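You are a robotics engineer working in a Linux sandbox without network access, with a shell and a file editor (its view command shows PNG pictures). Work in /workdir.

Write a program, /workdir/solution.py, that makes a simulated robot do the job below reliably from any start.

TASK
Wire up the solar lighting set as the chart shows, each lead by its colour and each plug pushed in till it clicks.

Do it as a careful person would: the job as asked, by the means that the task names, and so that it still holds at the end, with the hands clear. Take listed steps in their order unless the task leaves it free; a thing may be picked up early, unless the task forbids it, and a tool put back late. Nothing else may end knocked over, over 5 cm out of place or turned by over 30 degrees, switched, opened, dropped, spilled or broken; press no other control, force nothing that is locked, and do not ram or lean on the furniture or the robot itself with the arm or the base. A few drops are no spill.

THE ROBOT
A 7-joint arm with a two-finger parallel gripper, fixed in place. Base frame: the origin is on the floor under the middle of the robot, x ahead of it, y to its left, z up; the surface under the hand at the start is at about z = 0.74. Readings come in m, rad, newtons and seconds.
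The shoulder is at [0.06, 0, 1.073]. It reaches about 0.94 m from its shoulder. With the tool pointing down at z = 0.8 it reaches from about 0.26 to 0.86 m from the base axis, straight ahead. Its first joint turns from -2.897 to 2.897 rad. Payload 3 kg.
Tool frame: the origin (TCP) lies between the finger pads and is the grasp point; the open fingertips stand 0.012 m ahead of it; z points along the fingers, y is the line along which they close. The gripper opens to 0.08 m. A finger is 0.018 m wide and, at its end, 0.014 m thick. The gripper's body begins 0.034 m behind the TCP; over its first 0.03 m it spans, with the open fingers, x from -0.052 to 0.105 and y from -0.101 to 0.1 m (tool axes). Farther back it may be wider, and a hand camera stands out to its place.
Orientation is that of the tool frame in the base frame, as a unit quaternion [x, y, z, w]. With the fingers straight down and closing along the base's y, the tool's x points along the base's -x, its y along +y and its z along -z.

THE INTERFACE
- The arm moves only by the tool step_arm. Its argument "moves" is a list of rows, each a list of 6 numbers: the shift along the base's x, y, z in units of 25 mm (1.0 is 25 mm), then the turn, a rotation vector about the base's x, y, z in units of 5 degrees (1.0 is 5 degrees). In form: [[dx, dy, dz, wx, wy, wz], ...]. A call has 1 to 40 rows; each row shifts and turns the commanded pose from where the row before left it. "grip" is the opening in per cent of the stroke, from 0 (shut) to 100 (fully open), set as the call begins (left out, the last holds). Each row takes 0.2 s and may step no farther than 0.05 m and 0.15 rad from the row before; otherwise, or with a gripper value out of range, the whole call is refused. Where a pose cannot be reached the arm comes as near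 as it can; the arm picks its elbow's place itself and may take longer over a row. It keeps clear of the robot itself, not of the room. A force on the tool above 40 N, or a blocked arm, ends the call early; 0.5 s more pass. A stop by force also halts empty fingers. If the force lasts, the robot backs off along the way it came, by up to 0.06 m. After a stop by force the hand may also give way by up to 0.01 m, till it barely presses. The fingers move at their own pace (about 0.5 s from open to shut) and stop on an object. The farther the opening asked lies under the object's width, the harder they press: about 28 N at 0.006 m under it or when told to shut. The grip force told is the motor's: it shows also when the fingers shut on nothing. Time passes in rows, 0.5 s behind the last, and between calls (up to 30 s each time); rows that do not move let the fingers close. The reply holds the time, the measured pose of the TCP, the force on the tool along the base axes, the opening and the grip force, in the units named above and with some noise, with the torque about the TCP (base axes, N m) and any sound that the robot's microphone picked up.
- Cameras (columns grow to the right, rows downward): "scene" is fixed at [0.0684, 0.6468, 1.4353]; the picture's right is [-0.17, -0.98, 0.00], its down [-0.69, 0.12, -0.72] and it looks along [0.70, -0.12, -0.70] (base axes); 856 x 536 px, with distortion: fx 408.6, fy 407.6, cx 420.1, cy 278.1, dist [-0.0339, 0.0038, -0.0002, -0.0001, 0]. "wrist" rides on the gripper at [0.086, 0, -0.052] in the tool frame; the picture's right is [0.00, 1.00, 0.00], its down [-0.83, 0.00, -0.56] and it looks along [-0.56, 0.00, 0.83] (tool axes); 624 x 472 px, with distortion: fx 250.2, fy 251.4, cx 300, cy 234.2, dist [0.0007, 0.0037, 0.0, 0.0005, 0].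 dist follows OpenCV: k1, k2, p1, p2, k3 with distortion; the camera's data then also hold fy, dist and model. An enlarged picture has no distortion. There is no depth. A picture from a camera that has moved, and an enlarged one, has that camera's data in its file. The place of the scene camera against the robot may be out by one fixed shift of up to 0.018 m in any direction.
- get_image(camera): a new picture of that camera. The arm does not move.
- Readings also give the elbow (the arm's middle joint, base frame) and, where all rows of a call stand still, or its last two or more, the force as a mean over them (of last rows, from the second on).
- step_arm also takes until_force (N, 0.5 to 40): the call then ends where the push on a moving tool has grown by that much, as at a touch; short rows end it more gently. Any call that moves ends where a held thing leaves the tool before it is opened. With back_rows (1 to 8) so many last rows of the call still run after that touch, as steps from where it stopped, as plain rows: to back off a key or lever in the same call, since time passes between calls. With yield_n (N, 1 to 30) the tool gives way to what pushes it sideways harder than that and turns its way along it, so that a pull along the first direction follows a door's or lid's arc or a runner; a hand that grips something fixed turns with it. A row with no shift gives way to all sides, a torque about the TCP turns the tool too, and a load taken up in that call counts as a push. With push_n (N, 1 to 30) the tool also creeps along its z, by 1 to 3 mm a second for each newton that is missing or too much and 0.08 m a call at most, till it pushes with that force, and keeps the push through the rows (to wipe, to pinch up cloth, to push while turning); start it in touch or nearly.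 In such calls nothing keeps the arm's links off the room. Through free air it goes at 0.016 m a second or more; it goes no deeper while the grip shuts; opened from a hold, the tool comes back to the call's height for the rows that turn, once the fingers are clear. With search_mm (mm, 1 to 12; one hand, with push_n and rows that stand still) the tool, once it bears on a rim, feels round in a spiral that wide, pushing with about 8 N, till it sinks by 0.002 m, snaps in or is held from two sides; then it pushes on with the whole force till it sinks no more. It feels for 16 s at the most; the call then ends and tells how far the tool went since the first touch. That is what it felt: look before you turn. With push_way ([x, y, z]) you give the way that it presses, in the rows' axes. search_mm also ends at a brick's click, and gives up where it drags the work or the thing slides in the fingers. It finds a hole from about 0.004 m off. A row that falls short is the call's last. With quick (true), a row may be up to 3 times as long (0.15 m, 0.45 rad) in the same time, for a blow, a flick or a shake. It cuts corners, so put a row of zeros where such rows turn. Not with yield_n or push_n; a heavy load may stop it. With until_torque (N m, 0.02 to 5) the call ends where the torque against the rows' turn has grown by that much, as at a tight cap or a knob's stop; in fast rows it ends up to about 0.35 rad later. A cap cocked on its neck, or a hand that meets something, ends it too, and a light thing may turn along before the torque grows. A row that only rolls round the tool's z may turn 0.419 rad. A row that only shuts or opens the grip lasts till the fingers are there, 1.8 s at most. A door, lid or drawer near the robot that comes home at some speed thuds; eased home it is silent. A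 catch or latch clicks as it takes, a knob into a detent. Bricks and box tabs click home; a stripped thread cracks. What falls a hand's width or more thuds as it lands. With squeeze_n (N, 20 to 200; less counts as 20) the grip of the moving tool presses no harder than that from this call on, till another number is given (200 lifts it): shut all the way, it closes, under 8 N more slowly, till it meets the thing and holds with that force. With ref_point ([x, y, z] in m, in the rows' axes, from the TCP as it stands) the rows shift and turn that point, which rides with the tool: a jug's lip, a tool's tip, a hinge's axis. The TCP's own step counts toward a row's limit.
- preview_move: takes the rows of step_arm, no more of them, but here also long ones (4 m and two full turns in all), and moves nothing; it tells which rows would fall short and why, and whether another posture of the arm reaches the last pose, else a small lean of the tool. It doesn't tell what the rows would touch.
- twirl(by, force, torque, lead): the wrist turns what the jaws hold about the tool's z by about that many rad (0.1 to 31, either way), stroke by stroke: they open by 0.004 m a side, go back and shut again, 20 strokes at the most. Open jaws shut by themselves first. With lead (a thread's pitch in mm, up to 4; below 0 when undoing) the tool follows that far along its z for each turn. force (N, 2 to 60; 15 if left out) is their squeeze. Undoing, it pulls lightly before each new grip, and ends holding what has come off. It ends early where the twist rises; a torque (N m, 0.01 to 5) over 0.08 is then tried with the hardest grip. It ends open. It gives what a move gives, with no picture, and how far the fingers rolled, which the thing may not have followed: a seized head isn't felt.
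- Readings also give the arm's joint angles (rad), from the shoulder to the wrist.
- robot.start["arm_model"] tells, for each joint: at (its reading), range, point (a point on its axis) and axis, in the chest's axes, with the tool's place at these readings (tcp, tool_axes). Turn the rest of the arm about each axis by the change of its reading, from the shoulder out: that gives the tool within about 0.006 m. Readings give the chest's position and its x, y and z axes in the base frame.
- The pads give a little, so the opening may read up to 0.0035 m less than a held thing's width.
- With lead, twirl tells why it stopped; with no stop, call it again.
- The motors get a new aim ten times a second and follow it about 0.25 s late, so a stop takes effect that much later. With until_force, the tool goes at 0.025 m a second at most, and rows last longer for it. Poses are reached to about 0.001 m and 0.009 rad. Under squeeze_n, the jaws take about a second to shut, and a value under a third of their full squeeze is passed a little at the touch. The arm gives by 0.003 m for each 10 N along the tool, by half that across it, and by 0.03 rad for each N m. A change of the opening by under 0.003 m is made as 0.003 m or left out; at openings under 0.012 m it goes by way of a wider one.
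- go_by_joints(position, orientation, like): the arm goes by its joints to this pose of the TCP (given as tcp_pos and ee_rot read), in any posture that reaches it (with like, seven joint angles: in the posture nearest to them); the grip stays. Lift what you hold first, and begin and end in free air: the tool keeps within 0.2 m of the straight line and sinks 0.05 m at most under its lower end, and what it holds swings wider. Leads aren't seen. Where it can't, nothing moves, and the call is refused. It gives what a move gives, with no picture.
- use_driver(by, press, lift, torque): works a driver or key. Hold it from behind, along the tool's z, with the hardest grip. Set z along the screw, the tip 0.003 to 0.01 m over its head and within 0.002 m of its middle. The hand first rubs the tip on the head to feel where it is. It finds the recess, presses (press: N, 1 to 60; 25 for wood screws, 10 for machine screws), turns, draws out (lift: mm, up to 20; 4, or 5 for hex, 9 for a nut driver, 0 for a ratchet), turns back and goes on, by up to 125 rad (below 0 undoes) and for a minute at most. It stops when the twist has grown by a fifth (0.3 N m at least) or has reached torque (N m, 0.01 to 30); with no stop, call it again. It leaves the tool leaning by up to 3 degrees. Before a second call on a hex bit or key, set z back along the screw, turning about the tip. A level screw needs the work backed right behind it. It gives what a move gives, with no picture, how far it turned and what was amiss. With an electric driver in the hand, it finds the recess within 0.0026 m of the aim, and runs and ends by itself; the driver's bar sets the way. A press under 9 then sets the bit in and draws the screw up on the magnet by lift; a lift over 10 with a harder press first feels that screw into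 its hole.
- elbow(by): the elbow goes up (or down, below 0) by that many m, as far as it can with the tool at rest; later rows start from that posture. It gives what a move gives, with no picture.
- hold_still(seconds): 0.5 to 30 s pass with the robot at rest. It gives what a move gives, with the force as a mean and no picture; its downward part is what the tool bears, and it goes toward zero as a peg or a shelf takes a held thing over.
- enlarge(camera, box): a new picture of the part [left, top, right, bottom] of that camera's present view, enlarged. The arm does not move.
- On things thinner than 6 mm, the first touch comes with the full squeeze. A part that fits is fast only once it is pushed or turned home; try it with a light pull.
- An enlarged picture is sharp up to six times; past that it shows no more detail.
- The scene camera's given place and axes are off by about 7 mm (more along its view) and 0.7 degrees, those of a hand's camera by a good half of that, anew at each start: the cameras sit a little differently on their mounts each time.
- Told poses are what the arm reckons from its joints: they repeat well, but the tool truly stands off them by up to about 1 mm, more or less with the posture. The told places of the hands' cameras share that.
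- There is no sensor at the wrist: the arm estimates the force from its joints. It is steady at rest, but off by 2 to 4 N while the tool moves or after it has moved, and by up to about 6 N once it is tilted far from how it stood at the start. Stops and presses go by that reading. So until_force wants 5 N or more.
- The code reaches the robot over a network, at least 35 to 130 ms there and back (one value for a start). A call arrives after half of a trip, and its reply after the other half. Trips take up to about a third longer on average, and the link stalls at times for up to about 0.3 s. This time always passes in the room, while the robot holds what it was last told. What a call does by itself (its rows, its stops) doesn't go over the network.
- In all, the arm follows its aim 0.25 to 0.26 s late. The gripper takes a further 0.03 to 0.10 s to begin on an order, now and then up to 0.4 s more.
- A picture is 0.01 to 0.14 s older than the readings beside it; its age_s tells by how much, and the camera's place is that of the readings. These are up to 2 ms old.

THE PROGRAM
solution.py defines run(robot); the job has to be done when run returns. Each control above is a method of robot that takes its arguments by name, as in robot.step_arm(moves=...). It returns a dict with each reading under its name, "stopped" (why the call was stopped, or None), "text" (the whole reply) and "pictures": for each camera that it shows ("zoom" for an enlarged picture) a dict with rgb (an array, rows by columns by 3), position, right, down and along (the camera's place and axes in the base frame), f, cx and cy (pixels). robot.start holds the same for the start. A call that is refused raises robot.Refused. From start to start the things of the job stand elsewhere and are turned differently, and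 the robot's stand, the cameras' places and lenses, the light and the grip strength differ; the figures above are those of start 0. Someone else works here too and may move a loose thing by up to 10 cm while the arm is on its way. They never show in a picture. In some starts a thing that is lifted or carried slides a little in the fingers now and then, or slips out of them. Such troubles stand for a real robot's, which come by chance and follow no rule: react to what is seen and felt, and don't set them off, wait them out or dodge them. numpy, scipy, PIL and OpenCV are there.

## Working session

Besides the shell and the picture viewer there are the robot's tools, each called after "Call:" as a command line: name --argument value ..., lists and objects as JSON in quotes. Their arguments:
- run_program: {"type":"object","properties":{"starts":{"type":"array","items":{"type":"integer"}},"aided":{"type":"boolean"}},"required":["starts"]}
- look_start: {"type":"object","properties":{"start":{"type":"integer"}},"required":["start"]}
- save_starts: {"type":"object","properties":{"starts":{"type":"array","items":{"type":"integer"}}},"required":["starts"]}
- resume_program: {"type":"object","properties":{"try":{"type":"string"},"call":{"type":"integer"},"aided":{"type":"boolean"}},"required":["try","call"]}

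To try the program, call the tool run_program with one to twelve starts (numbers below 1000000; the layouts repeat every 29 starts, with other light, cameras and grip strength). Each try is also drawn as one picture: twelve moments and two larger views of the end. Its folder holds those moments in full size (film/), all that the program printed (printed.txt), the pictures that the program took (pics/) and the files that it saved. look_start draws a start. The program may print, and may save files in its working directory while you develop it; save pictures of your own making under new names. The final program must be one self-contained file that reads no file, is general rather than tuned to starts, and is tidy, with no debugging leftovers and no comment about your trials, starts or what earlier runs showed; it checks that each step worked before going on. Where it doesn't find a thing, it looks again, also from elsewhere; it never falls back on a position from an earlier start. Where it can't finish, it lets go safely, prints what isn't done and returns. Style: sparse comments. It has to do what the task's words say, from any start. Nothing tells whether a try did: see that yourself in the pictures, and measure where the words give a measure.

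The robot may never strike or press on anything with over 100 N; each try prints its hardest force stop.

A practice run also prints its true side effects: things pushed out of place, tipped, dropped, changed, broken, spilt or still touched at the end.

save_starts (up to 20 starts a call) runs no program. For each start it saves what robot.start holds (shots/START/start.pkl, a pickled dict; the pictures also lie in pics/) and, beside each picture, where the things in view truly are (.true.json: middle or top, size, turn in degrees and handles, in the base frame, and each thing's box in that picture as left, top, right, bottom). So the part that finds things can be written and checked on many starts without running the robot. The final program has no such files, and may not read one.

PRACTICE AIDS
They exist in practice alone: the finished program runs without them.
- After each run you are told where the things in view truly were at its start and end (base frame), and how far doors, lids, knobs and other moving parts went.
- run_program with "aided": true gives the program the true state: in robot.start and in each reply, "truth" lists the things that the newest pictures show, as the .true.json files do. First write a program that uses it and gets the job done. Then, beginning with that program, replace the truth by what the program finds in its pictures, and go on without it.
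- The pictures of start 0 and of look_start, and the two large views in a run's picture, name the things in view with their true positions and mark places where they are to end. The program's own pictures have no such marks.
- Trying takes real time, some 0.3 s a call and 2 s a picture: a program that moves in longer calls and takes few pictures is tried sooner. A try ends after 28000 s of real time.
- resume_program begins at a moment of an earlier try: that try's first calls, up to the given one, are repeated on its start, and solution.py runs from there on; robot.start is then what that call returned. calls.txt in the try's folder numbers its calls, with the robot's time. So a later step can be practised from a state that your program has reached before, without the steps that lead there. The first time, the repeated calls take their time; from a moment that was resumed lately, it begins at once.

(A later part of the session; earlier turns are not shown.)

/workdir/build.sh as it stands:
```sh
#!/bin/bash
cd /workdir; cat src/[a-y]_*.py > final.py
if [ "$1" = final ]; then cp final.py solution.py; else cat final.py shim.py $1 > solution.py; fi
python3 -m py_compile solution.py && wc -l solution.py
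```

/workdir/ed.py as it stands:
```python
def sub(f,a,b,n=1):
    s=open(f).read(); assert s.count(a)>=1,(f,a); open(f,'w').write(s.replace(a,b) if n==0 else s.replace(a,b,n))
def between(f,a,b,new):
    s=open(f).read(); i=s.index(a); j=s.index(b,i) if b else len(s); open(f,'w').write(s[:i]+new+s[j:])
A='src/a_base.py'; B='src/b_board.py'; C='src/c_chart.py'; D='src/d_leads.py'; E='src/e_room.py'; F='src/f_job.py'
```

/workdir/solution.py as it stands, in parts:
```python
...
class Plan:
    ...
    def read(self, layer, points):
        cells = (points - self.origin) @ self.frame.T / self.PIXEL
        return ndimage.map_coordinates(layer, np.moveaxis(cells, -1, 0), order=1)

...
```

```bash
cd /workdir && cat src/d_leads.py
```

```text
def ramp(values, low, high):
    return np.clip((values - low) / (high - low), 0.0, 1.0)


def tint_of(view, cloth):
    """The picture's colours over the cloth's, with uneven light evened out."""
    tint = (view.rgb / cloth).astype(np.float32)
    weight = is_cloth(cv2.blur(tint, (3, 3))).astype(np.float32)
    light = (cv2.blur(tint[..., 1] * weight, (91, 91)) + 0.01) / (cv2.blur(weight, (91, 91)) + 0.01)
    return tint / light[..., None]


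def colour_shares(tint):
    """How well each pixel matches each lead colour, from 0 to 1."""
    red, green, blue = np.moveaxis(tint, -1, 0)
    warmth, blueness = red / np.maximum(green, 0.05), blue / np.maximum(green, 0.05)
    return {
        "yellow": ramp(blueness, 0.82, 0.66) * ramp(warmth, 1.1, 1.25) * ramp(warmth, 2.3, 2.0) * ramp(red, 0.8, 1.2),
        "red": ramp(warmth, 1.6, 2.3) * ramp(blueness, 0.65, 0.85) * ramp(red, 0.5, 0.8),
        "white": ramp(blueness, 0.96, 1.06) * ramp(warmth, 1.08, 1.18) * ramp(warmth, 1.9, 1.6) * ramp(green, 1.0, 1.4),
    }


class Plug:
    """front is the middle of the body's front face; socket is set while the plug is seated."""

    def __init__(self, colour, front, yaw, pitch=0.0, socket=None):
        self.colour, self.front, self.yaw, self.pitch, self.socket = colour, front, yaw, pitch, socket
        self.axis = np.cos(pitch) * heading(yaw) + np.sin(pitch) * UP
        self.left = heading(yaw + np.pi / 2)
        self.mate, self.cable, self.doubt = None, None, 0.0

    def at(self, back, side=0.0):
        return self.front - np.multiply.outer(back, self.axis) + np.multiply.outer(side, self.left)

    def patch(self, backs, sides):
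        return self.at(*np.meshgrid(backs, sides)).reshape(-1, 3)

    def beads(self):
        """The plug as rows of (x, y, z, radius)."""
        backs = np.array([-0.007, -0.002, 0.005, 0.011, 0.017, 0.023, 0.031, 0.036])
        return np.c_[self.at(backs), np.where((backs > 0) & (backs < PLUG_BODY), PLUG_RADIUS, 0.0035)]

    def middle(self):
        return (self.front + self.mate.front) / 2

    def loose_ends(self):
        return (self.socket is None) + (self.mate.socket is None)

    def spine(self):
        """Points along the whole lead, a millimetre apart."""
        line = np.vstack([self.front, self.cable, self.mate.front])
        lengths = np.r_[0, np.cumsum(np.linalg.norm(np.diff(line, axis=0), axis=1))]
        return np.transpose([np.interp(np.arange(0, lengths[-1], 0.001), lengths, values) for values in line.T])


def cable_heights(count, first_seated, last_seated):
    """A cable slopes down from a seated plug until it lies on the table."""
    slope = SOCKET_HEIGHT - 0.255 * CABLE_STEP * np.arange(count)
    return TABLE + np.maximum(np.maximum(slope * first_seated, slope[::-1] * last_seated), CABLE_RADIUS)


class Plan:
    """The table before the board as seen from above, with a layer for each lead colour."""
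    PIXEL = 0.001
    NO_LINK = 30.0

    def __init__(self, views, board, cloth):
        self.eye = views[0].place
        self.origin = board.at(-0.04, -0.66, PLUG_RADIUS)
        self.frame = np.array([-board.ahead, board.left])
        points = grid(self.origin, board.left, -board.ahead, np.arange(1320) * self.PIXEL, np.arange(640) * self.PIXEL)
        self.layers = {colour: np.zeros(points.shape[:2], np.float32) for colour in COLOURS}
        bare = np.zeros(points.shape[:2], np.float32)
        for view in views:
            tint = tint_of(view, cloth)
            bare = np.maximum(bare, view.sample(points, is_cloth(cv2.blur(tint, (3, 3)))))
            for colour, share in colour_shares(tint).items():
                self.layers[colour] = np.maximum(self.layers[colour], view.sample(points, share))
        self.filled = np.minimum(sum(self.layers.values()), 1.0)
        self.table = cv2.erode(cv2.morphologyEx(bare, cv2.MORPH_CLOSE, np.ones((41, 41))), np.ones((41, 41)))
        self.unseen = ~np.any([view.sees(points) for view in views], axis=0)
        self.before_board = board.gap(points) > 0.008

    def along_rays(self, points, heights):
        rays = points - self.eye
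        return self.eye + rays * ((heights - self.eye[2]) / rays[..., 2])[..., None]

    def flatten(self, points):
        """Where points above or below the plan's level appear on it."""
        return self.along_rays(points, self.origin[2])

    def read(self, layer, points):
        cells = (points - self.origin) @ self.frame.T / self.PIXEL
        return ndimage.map_coordinates(layer, np.moveaxis(cells, -1, 0), order=1)

    def on_table(self, points):
        return self.read(self.table, points) > 0.5

    def shows(self, plug):
        body = plug.patch(np.arange(0.014, 0.034, 0.002), [-0.003, 0.0, 0.003])
        return self.read(self.layers[plug.colour], self.flatten(body)).mean() > 0.45

    def lies_under(self, plug, other):
        """Whether the other lead's colour shows at any place where the two leads cross."""
        spine = self.flatten(plug.spine())
        crossings, count = ndimage.label(cKDTree(self.flatten(other.spine())).query(spine)[0] < 0.0017)
        above = self.read(self.layers[other.colour], spine) - self.read(self.layers[plug.colour], spine)
        return any(above[crossings == number + 1].sum() > 1.0 for number in range(count))

    def plugs(self, colour, count):
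        """The likeliest loose plugs: a wide body with a boot behind it and nothing ahead of it."""
        own = self.layers[colour]
        seen = 0.45 * own + 0.55 * self.filled
        wide = cv2.distanceTransform(((seen > 0.3) & self.before_board).astype(np.uint8), cv2.DIST_L2, 3) > 4
        cells = np.argwhere(wide & (cv2.blur(own, (15, 15)) > 0.25))
        middles = self.origin + cells[cells.sum(1) % 2 == 0] @ self.frame * self.PIXEL
        if not len(middles):
            return []
        yaws = np.arange(-np.pi, np.pi, 0.09)
        scores = []
        for yaw in yaws:
            model = Plug(colour, PLUG_BODY / 2 * heading(yaw), yaw)
            parts = ((1.0, seen, model.patch(np.linspace(0.001, 0.026, 8), [-0.0052, -0.002, 0.002, 0.0052])),
                     (0.3, seen, model.patch(np.linspace(0.031, 0.042, 4), [-0.0015, 0.0015])),
                     (-0.3, own, model.patch([-0.004, -0.006], [-0.004, 0.0, 0.004])),
                     (-0.2, own, model.patch([0.033, 0.037], [-0.0065, 0.0065])),
                     (-0.3, own, model.patch(np.linspace(0.002, 0.026, 4), [-0.0095, 0.0095])))
            scores.append(sum(weight * self.read(layer, middles[:, None] + part).mean(1)
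                              for weight, layer, part in parts))
        scores = np.array(scores)
        found = []
        while len(found) < count and scores.max() > 0.75:
            turn, cell = np.unravel_index(scores.argmax(), scores.shape)
            plug = Plug(colour, middles[cell] + PLUG_BODY / 2 * heading(yaws[turn]), yaws[turn])
            plug.doubt = 20 * (1.3 - scores.max())
            found.append(plug)
            offsets = middles - middles[cell]
            scores[:, (np.abs(offsets @ plug.axis) < 0.026) & (np.abs(offsets @ plug.left) < 0.009)] = 0
        return found

    def tail(self, plug):
        end, before = self.flatten(plug.at(np.array([PLUG_LENGTH, PLUG_BODY])))
        return end, np.arctan2(*(end - before)[1::-1])

    def trace(self, plug, others):
        """Follows the cable from a plug by a beam search.

        Gives (cost, path) for ending at each of the others and, last, for ending wherever it leads.
        """
        turns = np.r_[-0.55, -0.37, np.linspace(-0.24, 0.24, 9), 0.37, 0.55]
        match = cv2.GaussianBlur(0.3 * self.layers[plug.colour] + 0.7 * self.filled, (0, 0), 1.2)
        match[self.unseen] = 0.6
        place, yaw = self.tail(plug)
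        paths = (place + np.multiply.outer(np.linspace(-0.003, 0.003, 5), plug.left))[:, None]
        yaws, costs = np.full(5, yaw), np.zeros(5)
        goals = [self.tail(other) for other in others]
        best = [(np.inf, None)] * (len(others) + 1)
        for count in range(1, int(1.15 * CABLE_LENGTH / CABLE_STEP)):
            yaws = (yaws[:, None] + turns).ravel()
            parents = np.arange(len(yaws)) // len(turns)
            places = paths[parents, -1] + CABLE_STEP * np.c_[np.cos(yaws), np.sin(yaws), np.zeros(len(yaws))]
            costs = (costs[:, None] + 6.0 * turns ** 2).ravel() + 0.8 - self.read(match, places)
            order = np.argsort(costs)
            cells = np.round(np.c_[places[order, :2] / 0.002, yaws[order] / 0.15]) @ [1e7, 1e3, 1]
            keep = order[np.sort(np.unique(cells, return_index=True)[1])[:200]]
            yaws, costs = yaws[keep], costs[keep]
            paths = np.concatenate([paths[parents[keep]], places[keep, None]], axis=1)
            for number, (goal, goal_yaw) in enumerate(goals):
                total = (costs + np.linalg.norm(paths[:, -1] - goal, axis=1) / 0.002
                         + 6.0 * wrap(yaws - goal_yaw + np.pi) ** 2
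                         + ((count * CABLE_STEP - CABLE_LENGTH) / 0.025) ** 2)
                if total.min() < best[number][0]:
                    best[number] = total.min(), paths[total.argmin()]
            if count == int(CABLE_LENGTH / CABLE_STEP):
                best[-1] = costs[0] + 22.0, paths[0]
        return best

    def leads(self, colour, wires, seated):
        """The plugs of one colour, each with its mate and cable; fewer if a lead can't be made out."""
        ends = seated + self.plugs(colour, 2 * len(wires) - len(seated) + 1)
        links = {}
        for first, plug in enumerate(ends):
            *closed, (cost, path) = self.trace(plug, ends[first + 1:])
            if not any(plug.socket in wire and set(wire) <= {end.socket for end in seated} for wire in wires):
                links[first, -1 - first] = cost + plug.doubt, path
            for second, (cost, path) in enumerate(closed, first + 1):
                sockets = plug.socket, ends[second].socket
                if path is not None and (sockets[1] is None or tuple(sorted(sockets)) in wires):
                    # A cable that stands up or is kinked traces badly, yet its plugs still belong together.
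                    eased = min(cost, 35.0 - 20.0 * np.exp(-max(cost - 15.0, 0.0) / 40.0))
                    links[first, second] = eased + plug.doubt + ends[second].doubt, path
        gains = {pair: self.NO_LINK - cost + sum(40 * ramp(ends[end].doubt, 5.5, 3.5) for end in pair if end >= 0)
                 for pair, (cost, _) in links.items()}
        choices = [pairs for count in range(len(wires) + 1) for pairs in itertools.combinations(links, count)
                   if len(set(np.ravel(pairs))) == 2 * count]
        chosen = max(choices, key=lambda pairs: sum(gains[pair] for pair in pairs))
        plugs = []
        for first, second in chosen:
            plug, path = ends[first], links[first, second][1]
            if second >= 0:
                mate = ends[second]
            else:
                yaw = np.arctan2(*(path[-1] - path[-5])[1::-1])
                mate = Plug(colour, path[-1] + PLUG_LENGTH * heading(yaw), yaw)
                mate.doubt = self.NO_LINK
            plug.mate, mate.mate = mate, plug
            heights = cable_heights(len(path), plug.socket is not None, mate.socket is not None)
            plug.cable = self.along_rays(path, heights)
            mate.cable = plug.cable[::-1]
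            plugs += [plug, mate]
        return plugs


def body_points(plug, places, radius):
    """places are rows of (back, left, up), the last two in radii."""
    return plug.at(places[:, 0], radius * places[:, 1]) + radius * places[:, 2:] * np.cross(plug.axis, plug.left)


def outline(plug, view):
    """Places on the outline of the plug's body as the view shows it, and its normals in the picture."""
    angles = np.linspace(0, 2 * np.pi, 36, endpoint=False)
    rims = np.array([(back, np.cos(angle), np.sin(angle)) for back in (0.0, PLUG_BODY) for angle in angles])
    pixels = view.project(body_points(plug, rims, PLUG_RADIUS))
    scale = view.focal[0] / np.linalg.norm(plug.front - view.place)
    hull = cv2.convexHull(pixels.astype(np.float32), returnPoints=False).ravel()
    places, normals = [], []
    for first, second in zip(hull, np.roll(hull, -1)):
        run = pixels[second] - pixels[first]
        normal = np.array([run[1], -run[0]]) / np.linalg.norm(run)
        count = max(1, int(np.linalg.norm(run) / scale / 0.001))
        for share in (np.arange(count) + 0.5) / count:
            places.append(rims[first] + share * (rims[second] - rims[first]))
            normals.append(normal * np.sign(normal @ (pixels[first] - pixels.mean(0))))
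    places, normals = np.array(places), np.array(normals)
    points = body_points(plug, places, PLUG_RADIUS)
    boot = view.project(plug.at(PLUG_BODY + np.linspace(0.0, 0.015, 8)))
    keep = view.sees(points) & (np.linalg.norm(view.project(points)[:, None] - boot, axis=2).min(1) > 0.005 * scale)
    return places[keep], normals[keep], scale


def fit_plug(plug, views, cloth, spread):
    """Fits the plug's outline to the views; spread is the doubt (back, left, up, yaw, pitch) beforehand.

    Gives the fitted plug and the share of its outline that lies on an edge of its colour.
    """
    shares = [cv2.GaussianBlur(colour_shares(tint_of(view, cloth))[plug.colour], (0, 0), 1.0) for view in views]

    def varied(values):
        middle = plug.at(PLUG_BODY / 2 + values[0], values[1]) + values[2] * UP
        moved = Plug(plug.colour, middle, plug.yaw + values[3], plug.pitch + values[4], plug.socket)
        moved.front = moved.at(-PLUG_BODY / 2)
        return moved

    def misses(values, edges):
        return np.concatenate([((view.project(body_points(varied(values), places, PLUG_RADIUS + values[5])) - found)
                                * normals).sum(1) / scale for view, places, normals, found, scale in edges])

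    values, doubt = np.zeros(6), np.r_[spread, 0.0002]
    for reach in (0.005, 0.003, 0.0015, 0.001):
        edges, total = [], 0
        for view, share in zip(views, shares):
            places, normals, scale = outline(varied(values), view)
            steps = np.arange(-reach * scale, reach * scale, 0.25)
            lines = (view.project(body_points(varied(values), places, PLUG_RADIUS))[:, None]
                     + steps[:, None] * normals[:, None])
            profile = ndimage.map_coordinates(share, np.moveaxis(lines, -1, 0)[::-1], order=1, mode="nearest")
            fall = -ndimage.gaussian_filter1d(profile, 4.0, axis=1, order=1)
            best = (fall * (1 - 0.3 * (steps / steps[0]) ** 2)).argmax(1)
            clear = fall.max(1) > 0.02
            edges.append((view, places[clear], normals[clear], lines[np.arange(len(best)), best][clear], scale))
            total += len(places)
        if sum(len(edge[1]) for edge in edges) < 12:
            return plug, 0.0
        values = least_squares(lambda values: np.r_[misses(values, edges) / (0.2 * reach), 0.7 * values / doubt],
                               values, loss="soft_l1", x_scale=doubt).x
    return varied(values), (np.abs(misses(values, edges)) < 0.0005).sum() / total


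def fit_cable(colour, ray, yaw, views, cloth):
    """Where a cable that heads about toward yaw meets the ray of points, and its heading there; None if it doesn't."""
    steps, sides, turns, slopes = (values.ravel() for values in np.meshgrid(
        np.arange(len(ray)), np.arange(-0.005, 0.0051, 0.0007), np.linspace(-0.5, 0.5, 7), [-0.6, -0.3, 0.0, 0.3, 0.6]))
    middles = ray[steps] + np.outer(sides, heading(yaw + np.pi / 2))
    ways = np.c_[np.cos(yaw + turns), np.sin(yaw + turns), slopes]
    points = middles[:, None] + np.linspace(-0.009, 0.009, 7)[:, None] * ways[:, None]
    matches = []
    for view in views:
        share = colour_shares(tint_of(view, cloth))[colour]
        share = cv2.GaussianBlur(share, (0, 0), 0.0012 * view.focal[0] / np.linalg.norm(ray[0] - view.place))
        matches.append(ndimage.map_coordinates(share, np.moveaxis(view.project(points), -1, 0)[::-1], order=1).mean(1))
    best = (np.mean(matches, 0) - 15 * np.abs(sides) - 0.001 * steps - 0.05 * np.abs(turns)).argmax()
    return (middles[best], yaw + turns[best]) if np.min(matches, 0)[best] > 0.4 else None
```

```bash
cd /workdir && cat src/e_room.py; cat shim.py
```

```text
# The grasp leans so that the hand clears the devices ahead and its camera clears the table behind.
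GRASP_TILT = np.radians(31.5)
GRASP_BACK = 0.024
GRASP_RISE = 0.0093
PLUG_OPENING = 0.021
CABLE_OPENING = 0.016

# Low and high corners, in the tool frame, of the fingers, the palm, the box ahead of it and the camera.
HAND = np.array([[[-0.009, -0.026, -0.034], [0.009, 0.026, 0.012]],
                 [[-0.032, -0.103, -0.160], [0.032, 0.103, -0.034]],
                 [[-0.053, -0.050, -0.160], [0.000, 0.050, -0.044]],
                 [[0.000, -0.050, -0.110], [0.105, 0.050, -0.050]]])

# A way to move a cable: the grasp, then the poses that lift it, carry it and set it down.
Laying = collections.namedtuple("Laying", "grasp lift carry lower")


def lowest(tilt):
    """The height of the TCP with the fingertips just off the table."""
    return TABLE + 0.0012 + 0.012 * np.cos(tilt) + 0.009 * abs(np.sin(tilt))


def cable_beads(cable):
    return np.c_[cable, np.full(len(cable), CABLE_RADIUS)]


def finger_room(grasp, beads, opening):
    """How far the open fingers stay from the beads when they come straight down to the grasp."""
    yaw, tilt = grasp[3], max(grasp[4], 1e-3)
    offsets, radius = beads[:, :3] - grasp[:3], beads[:, 3]
    top = beads[:, 2] + radius - TABLE
    ahead = offsets @ heading(yaw) - 0.012 * np.sin(tilt) + 0.009 * np.cos(tilt)
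    outside = np.max([np.abs(offsets @ heading(yaw + np.pi / 2)) - opening / 2 - 0.014,
                      ahead - np.minimum(top / np.tan(tilt), 0.018 * np.cos(tilt)),
                      -ahead - top * np.tan(tilt)], axis=0)
    return (outside - radius).min(initial=1.0)


def box_room(goal, points, boxes):
    local = ((points - goal[:3]) @ tool_axes(*goal[3:]))[:, None]
    return np.maximum(boxes[:, 0] - local, local - boxes[:, 1]).max(2).min(initial=1.0)


def nearness(shapes, points, far, close):
    """For each shape, from 0 where it stays far from all the points to 1 where it comes close to one."""
    distances = cKDTree(points[:, :2]).query(shapes[..., :2], distance_upper_bound=far)[0]
    return ramp(distances.min(-1), far, close)


class Room:
    """Where the leads lie and how much room they and the devices leave to the hand."""

    def __init__(self, board, wires, seated, plugs):
        self.board, self.wires, self.seated, self.plugs = board, wires, seated, plugs
        profile = ([(0.0, height) for height in np.arange(0.0, 0.115, 0.01)]
                   + [(-back, 0.11 + back) for back in np.arange(0.015, 0.15, 0.015)])
        self.solid = np.array([board.at(gap, side, height) for gap, height in profile
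                               for side in np.arange(-board.length / 2, board.length / 2, 0.01)]
                              + [board.sockets[socket] - gap * board.ahead + rise * UP for socket in seated
                                 for gap in (0.01, 0.02, 0.03, 0.04) for rise in (0.007, -0.005, -0.017, -0.029)])

    def hand_room(self, goal):
        return box_room(goal, self.solid, HAND)

    def clears(self, path):
        return all(self.hand_room(goal) > 0.002
                   for first, second in zip(path, path[1:]) for goal in np.linspace(first, second, 8))

    def kept_off(self, goal):
        while self.hand_room(goal) < 0.008:
            goal = shifted(goal, -0.005 * self.board.ahead)
        return goal

    def way_out(self, start):
        """From open fingers at a plug or a cable up into free air."""
        board = self.board
        backward = board.gap(start[:3]) < 0.04
        clear = shifted(start, -0.04 * tool_axes(*start[3:])[:, 2] if backward else 0.04 * UP)
        above = self.kept_off(shifted(clear, 0.06 * UP - 0.03 * backward * board.ahead))
        return [clear, above, np.r_[board.at(0.22, np.clip(board.side(start[:3]), -0.3, 0.3), 0.27), start[3:]]]

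    def other_leads(self, plug):
        return [other for other in self.plugs[::2] if other not in (plug, plug.mate)]

    def beads(self, plug, skipped):
        """All plugs and cables but a stretch of this plug's cable."""
        cables = [other.cable for other in self.other_leads(plug)] + [np.delete(plug.cable, skipped, axis=0)]
        return np.vstack([other.beads() for other in self.plugs if other is not plug] + list(map(cable_beads, cables)))

    def grasp(self, plug):
        tilt = min(GRASP_TILT + plug.pitch, np.radians(33))
        place = plug.at(GRASP_BACK) + GRASP_RISE * np.cross(plug.axis, plug.left)
        place[2] = max(place[2], lowest(tilt))
        return pose(place, self.board.yaw + wrap(plug.yaw - self.board.yaw), tilt)

    def leeway(self, plug):
        """The room to spare when the plug is taken as it lies."""
        grasp, beads = self.grasp(plug), self.beads(plug, slice(0, 25))
        tops = beads[:, :3] + np.outer(beads[:, 3], UP)
        tall = tops[(tops[:, 2] > TABLE + 0.012) & (beads[:, 3] > CABLE_RADIUS)]
        return min(finger_room(grasp, beads, PLUG_OPENING), self.hand_room(grasp) - 0.004,
                   box_room(grasp, tall, HAND[3:] * [1, 0.6, 1]))

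    def pinned(self, plug):
        """Whether a cable may lie across the plug's tip and be lifted with it."""
        tip = plug.at(np.linspace(-PLUG_PIN, 0.012, 8))
        return nearness(tip, self.beads(plug, slice(0, 25)), 0.007, 0.006) > 0

    def cable_grasp(self, plug, step):
        """The upright grasp on the cable, heading for the plug, and the room to spare there."""
        yaw = np.arctan2(*(plug.cable[step - 3] - plug.cable[step + 3])[1::-1])
        grasp = pose(np.r_[plug.cable[step, :2], lowest(0.0)], yaw, 0.0)
        beads = self.beads(plug, slice(max(step - 12, 0), step + 12))
        raised = plug.cable[step, 2] > TABLE + 0.012
        hand_room = max(self.hand_room(grasp), self.hand_room(turned(grasp, np.pi)))
        return grasp, min(finger_room(grasp, beads, CABLE_OPENING), hand_room - 0.004) - raised

    def wire(self, plug):
        """The chart's pair of sockets for this plug's lead, from left to right."""
        wires = [wire[1:] for wire in self.wires if wire[0] == plug.colour]
        taken = [wire for wire in wires if {plug.socket, plug.mate.socket} & set(wire)]
        if taken:
            return taken[0]
        spare = [wire for wire in wires if not set(wire) & set(self.seated)]
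        middles = [self.board.side(lead.middle()) for lead in self.plugs[::2]
                   if lead.colour == plug.colour and lead.loose_ends() == 2]
        middle = self.board.side(plug.middle())
        if len(middles) == len(spare):
            return sorted(spare)[sum(other > middle for other in middles)]
        return min(spare, key=lambda wire: abs(self.sides(wire).mean() - middle), default=None)

    def sides(self, wire):
        return self.board.side(self.board.sockets[list(wire)])

    def socket(self, plug):
        wire = self.wire(plug)
        if plug.mate.socket is not None:
            return sum(wire) - plug.mate.socket
        return wire[0] if self.board.side(plug.front) > self.board.side(plug.mate.front) else wire[1]

    def loop(self, plug):
        """Where this plug's cable will run once the lead is wired."""
        first, second = self.board.sockets[list(self.wire(plug))] - PLUG_LENGTH * self.board.ahead
        angles = np.linspace(0, np.pi, int(CABLE_LENGTH / CABLE_STEP))
        depth = 0.155 - 0.17 * np.linalg.norm(first - second)
        across = np.sign(np.cos(angles)) * np.abs(np.cos(angles)) ** 0.6
        loop = ((first + second) / 2 + np.outer(across, (first - second) / 2)
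                - np.outer(depth * np.sin(angles), self.board.ahead))
        loop[:, 2] = cable_heights(len(loop), True, True)
        return loop


class Planner:
    """Ranks what could be done next.

    tried lists the places where the hand has been at work in vain, relaid the wires whose leads it has moved.
    """
    GRIP_ZONE = np.array([0.008, 0.020, 0.032])

    def __init__(self, room, plan, tried, relaid):
        self.room, self.board, self.plan, self.relaid = room, room.board, plan, relaid
        self.tried = np.reshape(tried, (-1, 3))
        self.open = [lead for lead in room.plugs[::2] if lead.loose_ends() and room.wire(lead)]

    def failures(self, places):
        return (np.linalg.norm((places[..., None, :] - self.tried)[..., :2], axis=-1) < 0.01).sum(-1)

    def others(self, plug):
        return [lead for lead in self.open if lead not in (plug, plug.mate)]

    def can_take(self, plug):
        return (plug.doubt < Plan.NO_LINK and self.failures(plug.front) < 2
                and abs(wrap(plug.yaw - self.board.yaw)) < 2.2 and self.room.leeway(plug) > 0.0)

    def buried(self, plug):
        return sum(self.plan.lies_under(plug, other) for other in self.others(plug))

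    def covers(self, plug):
        """How many leads would be caught under this one once it is wired."""
        loop = cable_beads(self.room.loop(plug))
        return sum(any(finger_room(self.room.grasp(end), loop, PLUG_OPENING) < 0.002
                       or nearness(end.cable[:40], loop, 0.005, 0.004) > 0
                       for end in (other, other.mate) if end.socket is None) for other in self.others(plug))

    def remote(self, plug, middles):
        """How far beyond a short carry to its sockets a lead lies that has its plugs about these points."""
        left, right = self.room.sides(self.room.wire(plug))
        aside = np.abs(self.board.side(middles) - (left + right) / 2) - (left - right) / 2
        return np.maximum(np.maximum(aside - 0.09, self.board.gap(middles) - 0.3), 0.0)

    def as_it_lies(self, plug):
        return np.vstack([end.at(self.GRIP_ZONE) for end in (plug, plug.mate)])[None], plug.spine()[None, ::4]

    def passing(self, plug):
        """How far this plug's cable would be from passing clear of its loose mate on the way to its socket."""
        if plug.mate.socket is not None:
            return 0.0
        own, other = self.room.sides([self.room.socket(plug), self.room.socket(plug.mate)])
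        return 0.03 - (own - self.board.side(plug.mate.front)) * np.sign(own - other)

    def ready(self, plug):
        """Whether the lead can be wired from where it lies without getting mixed up with others or itself."""
        if self.buried(plug) or self.covers(plug):
            return False
        if plug.loose_ends() == 1:
            return True
        free = [end for end in (plug, plug.mate) if self.can_take(end)]
        return (self.remote(plug, plug.middle()) == 0 and any(self.passing(end) <= 0 for end in free)
                and (len(free) == 2 or self.clutter(plug, *self.as_it_lies(plug))[0][0] < 0.5))

    def clutter(self, plug, grips, shapes):
        """For ways that a lead could lie: how much it is mixed up with others now, and with their loops later."""
        now, later = np.zeros(len(shapes)), np.zeros(len(shapes))
        for other in self.room.other_leads(plug):
            spine = other.spine()[::3]
            now += 2.0 * nearness(grips, spine, 0.035, 0.026)
            now += (1.0 if other in self.open else 0.1) * nearness(shapes, spine, 0.02, 0.008)
            if other in self.open:
                zones = np.vstack([end.at(self.GRIP_ZONE) for end in (other, other.mate)])
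                now += 2.0 * nearness(shapes, zones, 0.035, 0.026)
                loop = self.room.loop(other)
                later += nearness(grips, loop, 0.038, 0.028) + nearness(shapes, loop, 0.016, 0.008)
        return now, later

    def untidiness(self, plug, grips, shapes, ready=None):
        now, later = self.clutter(plug, grips, shapes)
        middles = grips.mean(1) + self.GRIP_ZONE[1] * self.board.ahead
        remote = self.remote(plug, middles)
        if ready is None:
            ready = (remote == 0) & (now < 0.3) & (not self.covers(plug))
        way = np.linalg.norm(middles - self.board.at(0.1, self.room.sides(self.room.wire(plug)).mean()), axis=1)
        return now + way + np.where(ready, 0.0, 1.0 + later + 0.6 * (remote > 0))

    def spots(self, reach, turns):
        """Points on the table and headings for a grasp that ends that far behind the plugs' fronts."""
        gaps, sides, turns = (values.ravel() for values in np.meshgrid(
            np.arange(0.085, 0.3, 0.015), np.arange(-0.46, 0.47, 0.015), turns))
        ways = np.c_[np.cos(self.board.yaw + turns), np.sin(self.board.yaw + turns), np.zeros(len(turns))]
        fronts = self.board.middle - np.outer(gaps, self.board.ahead) + np.outer(sides, self.board.left)
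        places = fronts - reach * ways
        usable = (self.plan.on_table(places) & self.plan.on_table(fronts) & (gaps > 0.06 + 0.045 * np.abs(turns))
                  & (np.linalg.norm(places[:, :2], axis=1) > 0.36) & (np.linalg.norm(fronts[:, :2], axis=1) < 0.8))
        return places[usable], ways[usable], turns[usable]

    def layings(self, grasp, way, place, new_way, reach, height, draw=0.0, tether=None):
        """Ways to peel the cable off what lies toward way and lay it at place, with that part toward new_way.

        With draw, it is drawn back that far and lifted straight up.
        tether is a point and the greatest distance from it.
        """
        def allowed(goal):
            radius = np.linalg.norm(goal[:2])
            goal = shifted(goal, goal[:3] * [1, 1, 0] * (np.clip(radius, 0.33, 0.82) / radius - 1))
            if tether:
                offset = goal[:3] - tether[0]
                goal = shifted(goal, offset * min(0.0, tether[1] / np.linalg.norm(offset) - 1))
            return self.room.kept_off(goal)

        def arc(foot, toward, drag):
            swing = [(reach * (1 - np.cos(angle)) + drag * min(1.0, 2 * angle), (reach + 0.008) * np.sin(angle))
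                     for angle in (0.15, 0.5, 0.85, 1.2, np.pi / 2)] + [(reach + drag, height)]
            return [allowed(shifted(foot, forward * toward + up * UP)) for forward, up in swing]

        turn = wrap(np.arctan2(new_way[1], new_way[0]) - np.arctan2(way[1], way[0]))
        midway = grasp[3] + turn / 2 - self.board.yaw
        layings = []
        for half_turns in sorted(np.pi * np.arange(-3, 4), key=lambda angle: abs(midway + angle))[:2]:
            start = turned(grasp, half_turns)
            end = pose(np.r_[place[:2], start[2] + 0.004], start[3] + turn, 0.0)
            lift = arc(shifted(start, -draw * way), np.zeros(3), 0.0) if draw else arc(start, way, 0.0)
            descent = np.array(arc(end, new_way, 0.15 * reach)[::-1] + [shifted(end, 0.003 * UP), end])
            # Leaning over the lead at the end keeps its bend from standing up.
            descent[-4:-1, 5] = -0.27 * new_way @ heading(end[3] + np.pi / 2)
            layings.append(Laying(start, lift, descent[:-3], descent[-3:]))
        return layings

    def best_step(self, plug, steps, penalty):
        """The best of these places along the cable for a grasp, or None."""
        options = []
        for step in steps:
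            grasp, room = self.room.cable_grasp(plug, step)
            if room > 0.0005:
                options.append((penalty(step) + ramp(room, 0.008, 0.0) + self.failures(grasp[:3]), step, grasp))
        return min(options, key=lambda option: option[0], default=None)

    def relaying(self, plug):
        """(rank, plug, layings) for lifting a loose lead by its bend and laying it in a better place."""
        count = len(plug.cable)
        found = self.best_step(plug, range(5, count - 5, 2), lambda step: abs(step - count // 2) / 12)
        if found is None:
            return []
        trouble, step, grasp = found
        legs = np.array([step, count - step]) / count * CABLE_LENGTH + PLUG_LENGTH - 0.022
        along = heading(grasp[3])
        way = np.cross(UP, along) * np.sign((plug.spine().mean(0) - grasp[:3]) @ np.cross(UP, along))
        hands = np.sign(along @ np.cross(UP, way)) * np.array([1.0, -1.0])
        lopsided = abs(step - count // 2) > 22
        places, ways, turns = self.spots(legs.max(), np.arange(-1.5, 1.6, 0.5) if lopsided else [0.0, -0.5, 0.5])

        def laid(outline):
            forward, across = np.transpose(outline)[..., None]
            return places[:, None] + forward * ways[:, None] + across * np.cross(UP, ways)[:, None]

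        grips = laid([(leg - back, 0.028 * hand) for leg, hand in zip(legs, hands) for back in self.GRIP_ZONE])
        shapes = laid([(0.0, 0.0)] + [(forward, hand * min(0.033, 0.015 + forward))
                                      for leg, hand in zip(legs, hands) for forward in np.linspace(0.004, leg, 15)])
        costs = self.untidiness(plug, grips, shapes) + 0.3 * np.abs(turns) + 0.5 * self.failures(places)
        present = self.untidiness(plug, *self.as_it_lies(plug), self.ready(plug))[0]
        gain = present - costs.min(initial=present)
        rank = ((3.0 - 0.1 * gain if gain > 0.45 else 7.5) + 0.4 * trouble + 2.5 * self.buried(plug)
                + 1.2 * self.relaid.count(self.room.wire(plug)))
        caught = any(self.plan.lies_under(plug, other) for other in self.room.other_leads(plug))
        draw = 0.01 if lopsided else 0.08 * caught
        layings = [laying for spot in self.apart(places, costs) for laying in
                   self.layings(grasp, way, places[spot], ways[spot], legs.max(), legs.max() + 0.055, draw)]
        return [(rank, plug, layings)]

    def freeing(self, plug):
        """(rank, plug, layings) for taking the cable behind a plug and laying that end where it can be taken."""
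        room = self.room
        found = self.best_step(plug, range(5, min(60, len(plug.cable) - 5), 2), lambda step: step / 12)
        if found is None:
            return []
        trouble, step, grasp = found
        way, reach = heading(grasp[3]), step * CABLE_STEP + PLUG_LENGTH
        around = cKDTree(room.beads(plug, slice(0, step + 12))[:, :2])
        draw = 0.04 * (around.query(plug.spine()[:int(1000 * reach), :2])[0].min() < 0.006)
        places, ways, turns = self.spots(reach, np.arange(-1.5, 1.6, 0.5))
        tether = None
        if plug.mate.socket is not None:
            tether = plug.cable[-1], CABLE_LENGTH - step * CABLE_STEP - 0.035
            # The end stays on the side to which the cable curves, or it would fold.
            headings = np.unwrap(np.arctan2(*np.diff(plug.cable[step:], axis=0).T[1::-1]))
            hand = np.sign(headings[-1] - headings[0])
            usable = ((np.linalg.norm(places - tether[0], axis=1) < tether[1] - 0.025) & (hand * turns > -0.6)
                      & (hand * (places - tether[0]) @ self.board.left > 0.05 - 0.03 * hand * turns))
            places, ways, turns = places[usable], ways[usable], turns[usable]
        grips, shapes = (places[:, None] + forward[:, None] * ways[:, None]
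                         for forward in (reach - self.GRIP_ZONE, np.linspace(-0.03, reach, 12)))
        goal = self.board.at(0.09, room.sides([room.socket(plug)])[0])
        costs = (self.clutter(plug, grips, shapes)[0] + 3 * np.linalg.norm(places + reach * ways - goal, axis=1)
                 + 3.0 * nearness(grips, plug.mate.at(np.arange(0, 0.15, 0.01)), 0.04, 0.026)
                 + sum(nearness(grips, other.spine()[::3], 0.07, 0.026) for other in room.other_leads(plug))
                 + 0.3 * np.abs(turns) + 0.5 * self.failures(places))
        layings = [laying for spot in self.apart(places, costs) for laying in
                   self.layings(grasp, way, places[spot], ways[spot], reach - 0.023, reach + 0.017, draw, tether)]
        rank = 1.2 if plug.mate.socket is not None else 2.3 if self.ready(plug) else 6.3
        rank += 0.3 * trouble + 0.08 * max(0, step - 15) + 0.5 * costs.min(initial=3.0) + 2.5 * self.buried(plug)
        return [(rank, plug, layings)]

    @staticmethod
    def apart(places, costs):
        """The three cheapest spots that lie apart from each other."""
        chosen = []
        for spot in np.argsort(costs):
            if len(chosen) < 3 and all(np.linalg.norm(places[spot] - places[other]) > 0.03 for other in chosen):
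                chosen.append(spot)
        return chosen

    def plugging(self, plug):
        """The rank of putting this plug in next."""
        room, board = self.room, self.board
        rank = 0.3 * ramp(room.leeway(plug), 0.005, 0.0) + 0.6 * self.failures(plug.front)
        if plug.mate.socket is None:
            passing = self.passing(plug)
            rank += (1.0 + np.linalg.norm(board.sockets[room.socket(plug)] - plug.front)
                     + 3 * max(0.0, passing + 0.02) + 3.0 * (passing > 0))
        if not self.ready(plug):
            mate_stuck = plug.mate.socket is None and not self.can_take(plug.mate)
            rank += 3.5 + self.covers(plug) + self.buried(plug) + 0.5 * mate_stuck
        return rank

    def choices(self):
        """Pairs of a plug and the ways to move its cable, or None for putting it in; best first."""
        ends = [end for lead in self.open for end in (lead, lead.mate) if end.socket is None]
        ranked = [(self.plugging(end), end, None) for end in ends if self.can_take(end)]
        ranked += [choice for end in ends if not self.can_take(end) for choice in self.freeing(end)]
        ranked += [choice for lead in self.open if lead.loose_ends() == 2 for choice in self.relaying(lead)]
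        return [choice[1:] for choice in sorted(ranked, key=lambda choice: choice[0])]


import pickle, time
np.set_printoptions(linewidth=200, suppress=True, precision=4)
LOG = []; TRUTH = [None]; NCALL = [0]
class Spy:
    def __init__(s, r): s.r = r; s.start = r.start; s.Refused = r.Refused; s.t = 0
    def __getattr__(s, n):
        f = getattr(s.r, n)
        def g(**k):
            o = f(**k); NCALL[0] += 1
            if o.get('truth'): TRUTH[0] = o['truth']
            if 't' in o: s.t = o['t']
            if n != 'preview_move' and 'tcp_pos' in o:
                LOG.append(('call', NCALL[0], n, {a: b for a, b in o.items() if a not in ('pictures', 'truth')}))
                if o.get('stopped') or o.get('heard') or 'out of reach' in o['text']:
                    print('   #%d %s stopped=%s heard=%s F=%s w=%.4f %s' % (NCALL[0], n, str(o.get('stopped'))[:70], o.get('heard'), o['ft_force'], o['gripper_width'], 'REACH' if 'out of reach' in o['text'] else ''))
            return o
        return g
def patch(owner, name, after):
    f = owner[name] if isinstance(owner, dict) else getattr(owner, name)
    def g(*a, **k):
        o = f(*a, **k); after(o, *a, **k); return o
    owner.__setitem__(name, g) if isinstance(owner, dict) else setattr(owner, name, g)
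JOB = [None]
def show(p):
    if p is None: return 'None'
    b = JOB[0].board
    return '%s[g%.1f s%.1f z%.1f y%.1f p%.1f]' % (p.colour[0].upper(), b.gap(p.front) * 1e3, b.side(p.front) * 1e3, (p.front[2] - TABLE) * 1e3, np.degrees(wrap(p.yaw - b.yaw)), np.degrees(p.pitch))
def plain(p): return (p.colour, p.front, p.yaw, p.pitch, p.socket)
def truth_of(p):
    t = TRUTH[0]
    if not t: return ''
    t = t['things'] if isinstance(t, dict) else t
    c = p.at(.0155); ts = [x for x in t if x['name'] == p.colour + ' plug']
    if not ts: return ''
    x = min(ts, key=lambda x: np.linalg.norm(np.array(x['centre']) - c)); d = c - np.array(x['centre'])
    return 'err(fwd %.1f lat %.1f z %.1f yaw %.1f) tilt %s' % (d @ p.axis * 1e3, d @ p.left * 1e3, d[2] * 1e3, np.degrees(wrap(p.yaw - np.radians(x['yaw'] + 90))), x.get('tilt'))
def a_look(v, cam, points=None):
    v.call = NCALL[0]; LOG.append(('view', v.call, {k: x for k, x in v.__dict__.items() if k != 'rgb'}, TRUTH[0]))
patch(Camera, 'look', a_look)
def a_fit(o, plug, views, cloth, spread, **k):
    LOG.append(('fit', [v.call for v in views], plain(plug), plain(o[0]), o[1], spread))
    print('  fit #%s %s -> %s q=%.2f %s' % (views[-1].call, show(plug), show(o[0]), o[1], truth_of(o[0])))
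patch(globals(), 'fit_plug', a_fit)
def a_survey(o, job, *a, **k):
    ps = job.room.plugs
    LOG.append(('survey', NCALL[0], dict(job.seated), [plain(p) for p in ps], [p.cable for p in ps], [p.doubt for p in ps], list(job.tried)))
    print('survey #%d t=%.0f seated=%s n=%d %s' % (NCALL[0], job.arm.robot.t, ''.join(map(str, sorted(job.seated))), len(ps), ' '.join('HIDDEN ' + show(p) for p in ps if p.doubt >= Plan.NO_LINK)))
patch(Job, 'survey', a_survey)
def a_sock(o, job):
    LOG.append(('board', dict(job.board.__dict__), job.camera.mount, job.camera.cloth, job.wires))
    print('board', job.board.middle, '%.2f' % np.degrees(job.board.yaw), 'mount', job.camera.mount * 1e3, 'cloth', job.camera.cloth, '#', NCALL[0])
patch(Job, 'locate_sockets', a_sock)
def ps(job, g): return 'g%.0f s%.0f z%.0f y%.0f' % (job.board.gap(g[:3]) * 1e3, job.board.side(g[:3]) * 1e3, (g[2] - TABLE) * 1e3, np.degrees(g[3] - job.board.yaw))
patch(Job, 'insert', lambda o, job, hold, socket: print('  insert #%d' % NCALL[0], socket, o, 'w=%.4f' % job.arm.width, 'tilt %.1f' % np.degrees(hold.tilt)))
patch(Job, 'close_on', lambda o, job, g, w: print('  %s #%d %s w=%.4f' % ('grasp' if o else 'BLOCKED', NCALL[0], ps(job, g), job.arm.width), '' if o else job.arm.now - g))
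patch(Job, 'find_cable', lambda o, job, plug, g: print('  found #%d' % NCALL[0], 'NONE' if o is None else 'ahead %.1f left %.1f up %.1f yaw %.0f' % ((o - g)[:3] @ heading(g[3]) * 1e3, (o - g)[:3] @ heading(g[3] + np.pi / 2) * 1e3, (o - g)[2] * 1e3, np.degrees(o[3] - g[3]))))
patch(Room, 'pinned', lambda o, room, plug: o and print('  PINNED #%d' % NCALL[0], show(plug)))
patch(Room, 'clears', lambda o, room, path: o or print('  not clear', ps(JOB[0], path[0]), ps(JOB[0], path[-1])))
patch(Job, 'put_down', lambda o, job: print('  PUT DOWN #%d' % NCALL[0]))
patch(Job, 'press_home', lambda o, job, s: print('  PRESS #%d' % NCALL[0], s, s in job.seated))
patch(Job, 'move_cable', lambda o, job, plug, paths: print('  cable #%d' % NCALL[0], plug.colour[0].upper(), o, *((ps(job, paths[0].grasp), '->', ps(job, paths[0].lower[-1]), 'top %.0f' % ((paths[0].lift[-1][2] - TABLE) * 1e3)) if paths else ())))
_lg = Job.let_go
def let_go(job, opening):
    if job.arm.width < 0.0012: print('  EMPTY at let_go #%d' % NCALL[0], ps(job, job.arm.now))
    _lg(job, opening)
Job.let_go = let_go
patch(Arm, 'hindrance', lambda o, *a: o and print('  hindrance #%d' % NCALL[0], o[o.find('('):][:60]))
patch(Arm, 'swing', lambda o, arm, g, e: (o and e == 1) or print('  swing #%d' % NCALL[0], e, o))
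patch(Job, '__init__', lambda o, job, robot: JOB.__setitem__(0, job))
_run = run
def run(robot):
    t = time.time()
    try: _run(Spy(robot))
    finally:
        pickle.dump(LOG, open('log.pkl', 'wb'))
        print(' ' * 3000); print('END seated', sorted(JOB[0].seated), 'calls', NCALL[0], 'real %.0f' % (time.time() - t))
```

```bash
cd /workdir && ./build.sh final && python3 - <<'EOF'
import ast,re,collections
s=open('solution.py').read(); t=ast.parse(s)
names=collections.Counter()
for n in ast.walk(t):
    if isinstance(n,ast.Name) and isinstance(n.ctx,ast.Load): names[n.id]+=1
    if isinstance(n,ast.Attribute) and isinstance(n.ctx,ast.Load): names[n.attr]+=1
for n in ast.walk(t):
    if isinstance(n,(ast.FunctionDef,ast.ClassDef)) and not names[n.name] and not n.name.startswith('__'): print('unused def',n.name)
    if isinstance(n,ast.Name) and isinstance(n.ctx,ast.Store) and not names[n.id] and n.id!='_': print('unused name',n.id,n.lineno)
    if isinstance(n,ast.Attribute) and isinstance(n.ctx,ast.Store) and not names[n.attr]: print('unused attr',n.attr,n.lineno)
    if isinstance(n,(ast.Import,ast.ImportFrom)):
        for a in n.names:
            if not names[a.asname or a.name]: print('unused import',a.name)
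for f in ast.walk(t):
    if isinstance(f,ast.FunctionDef):
        loads={n.id for n in ast.walk(f) if isinstance(n,ast.Name) and isinstance(n.ctx,ast.Load)}
        for n in ast.walk(f):
            if isinstance(n,ast.Name) and isinstance(n.ctx,ast.Store) and n.id not in loads and n.id!='_': print('local unused',f.name,n.id)
        for a in f.args.args:
            if a.arg not in loads and a.arg!='self': print('arg unused',f.name,a.arg)
print(max(map(len,s.splitlines())), [w for w in ('truth','pickle','open(','start0') if w in s])
EOF
grep -n "self.force\|\.force" solution.py; ls runs | tail -3; cat lg.sh
```

```text
1479 solution.py
unused attr force 90
120 []
90:        self.force = np.array(reply["ft_force"], float)
031_start79
031_start81
031_start82
#!/bin/bash
# compact log; second argument: only the unusual lines
grep -v '^ *$' runs/$1/printed.txt | sed -e 's/stopped in row [0-9]*: the force on the tool changed by as much as was aske/TOUCH/' -e 's/step_arm //' -e 's/stopped=None //' -e 's/heard=None //' -e 's/  fit \(#[0-9]*\) [A-Z]\[[^]]*\] ->/ fit \1/' | grep -v -e 'heard=snap' | if [ -n "$2" ]; then grep -v -e '^ fit.*q=\(0.[789]\|1\)' -e 'insert.*True' -e ' grasp .*w=0.0\(11\|03\|02\)' -e '^survey.*n=10 $' -e '^board' -e '^All five'; else cat; fi | cut -c1-150
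```

```bash
cd /workdir && python3 - <<'EOF'
from ed import *
sub(A,'''        self.force = np.array(reply["ft_force"], float)
''','')
EOF
grep -n "\.force" shim.py; ./build.sh final; md5sum solution.py
```

```text
1478 solution.py
e643058b7a6d82bde11d79b77fc37e7b  solution.py
```

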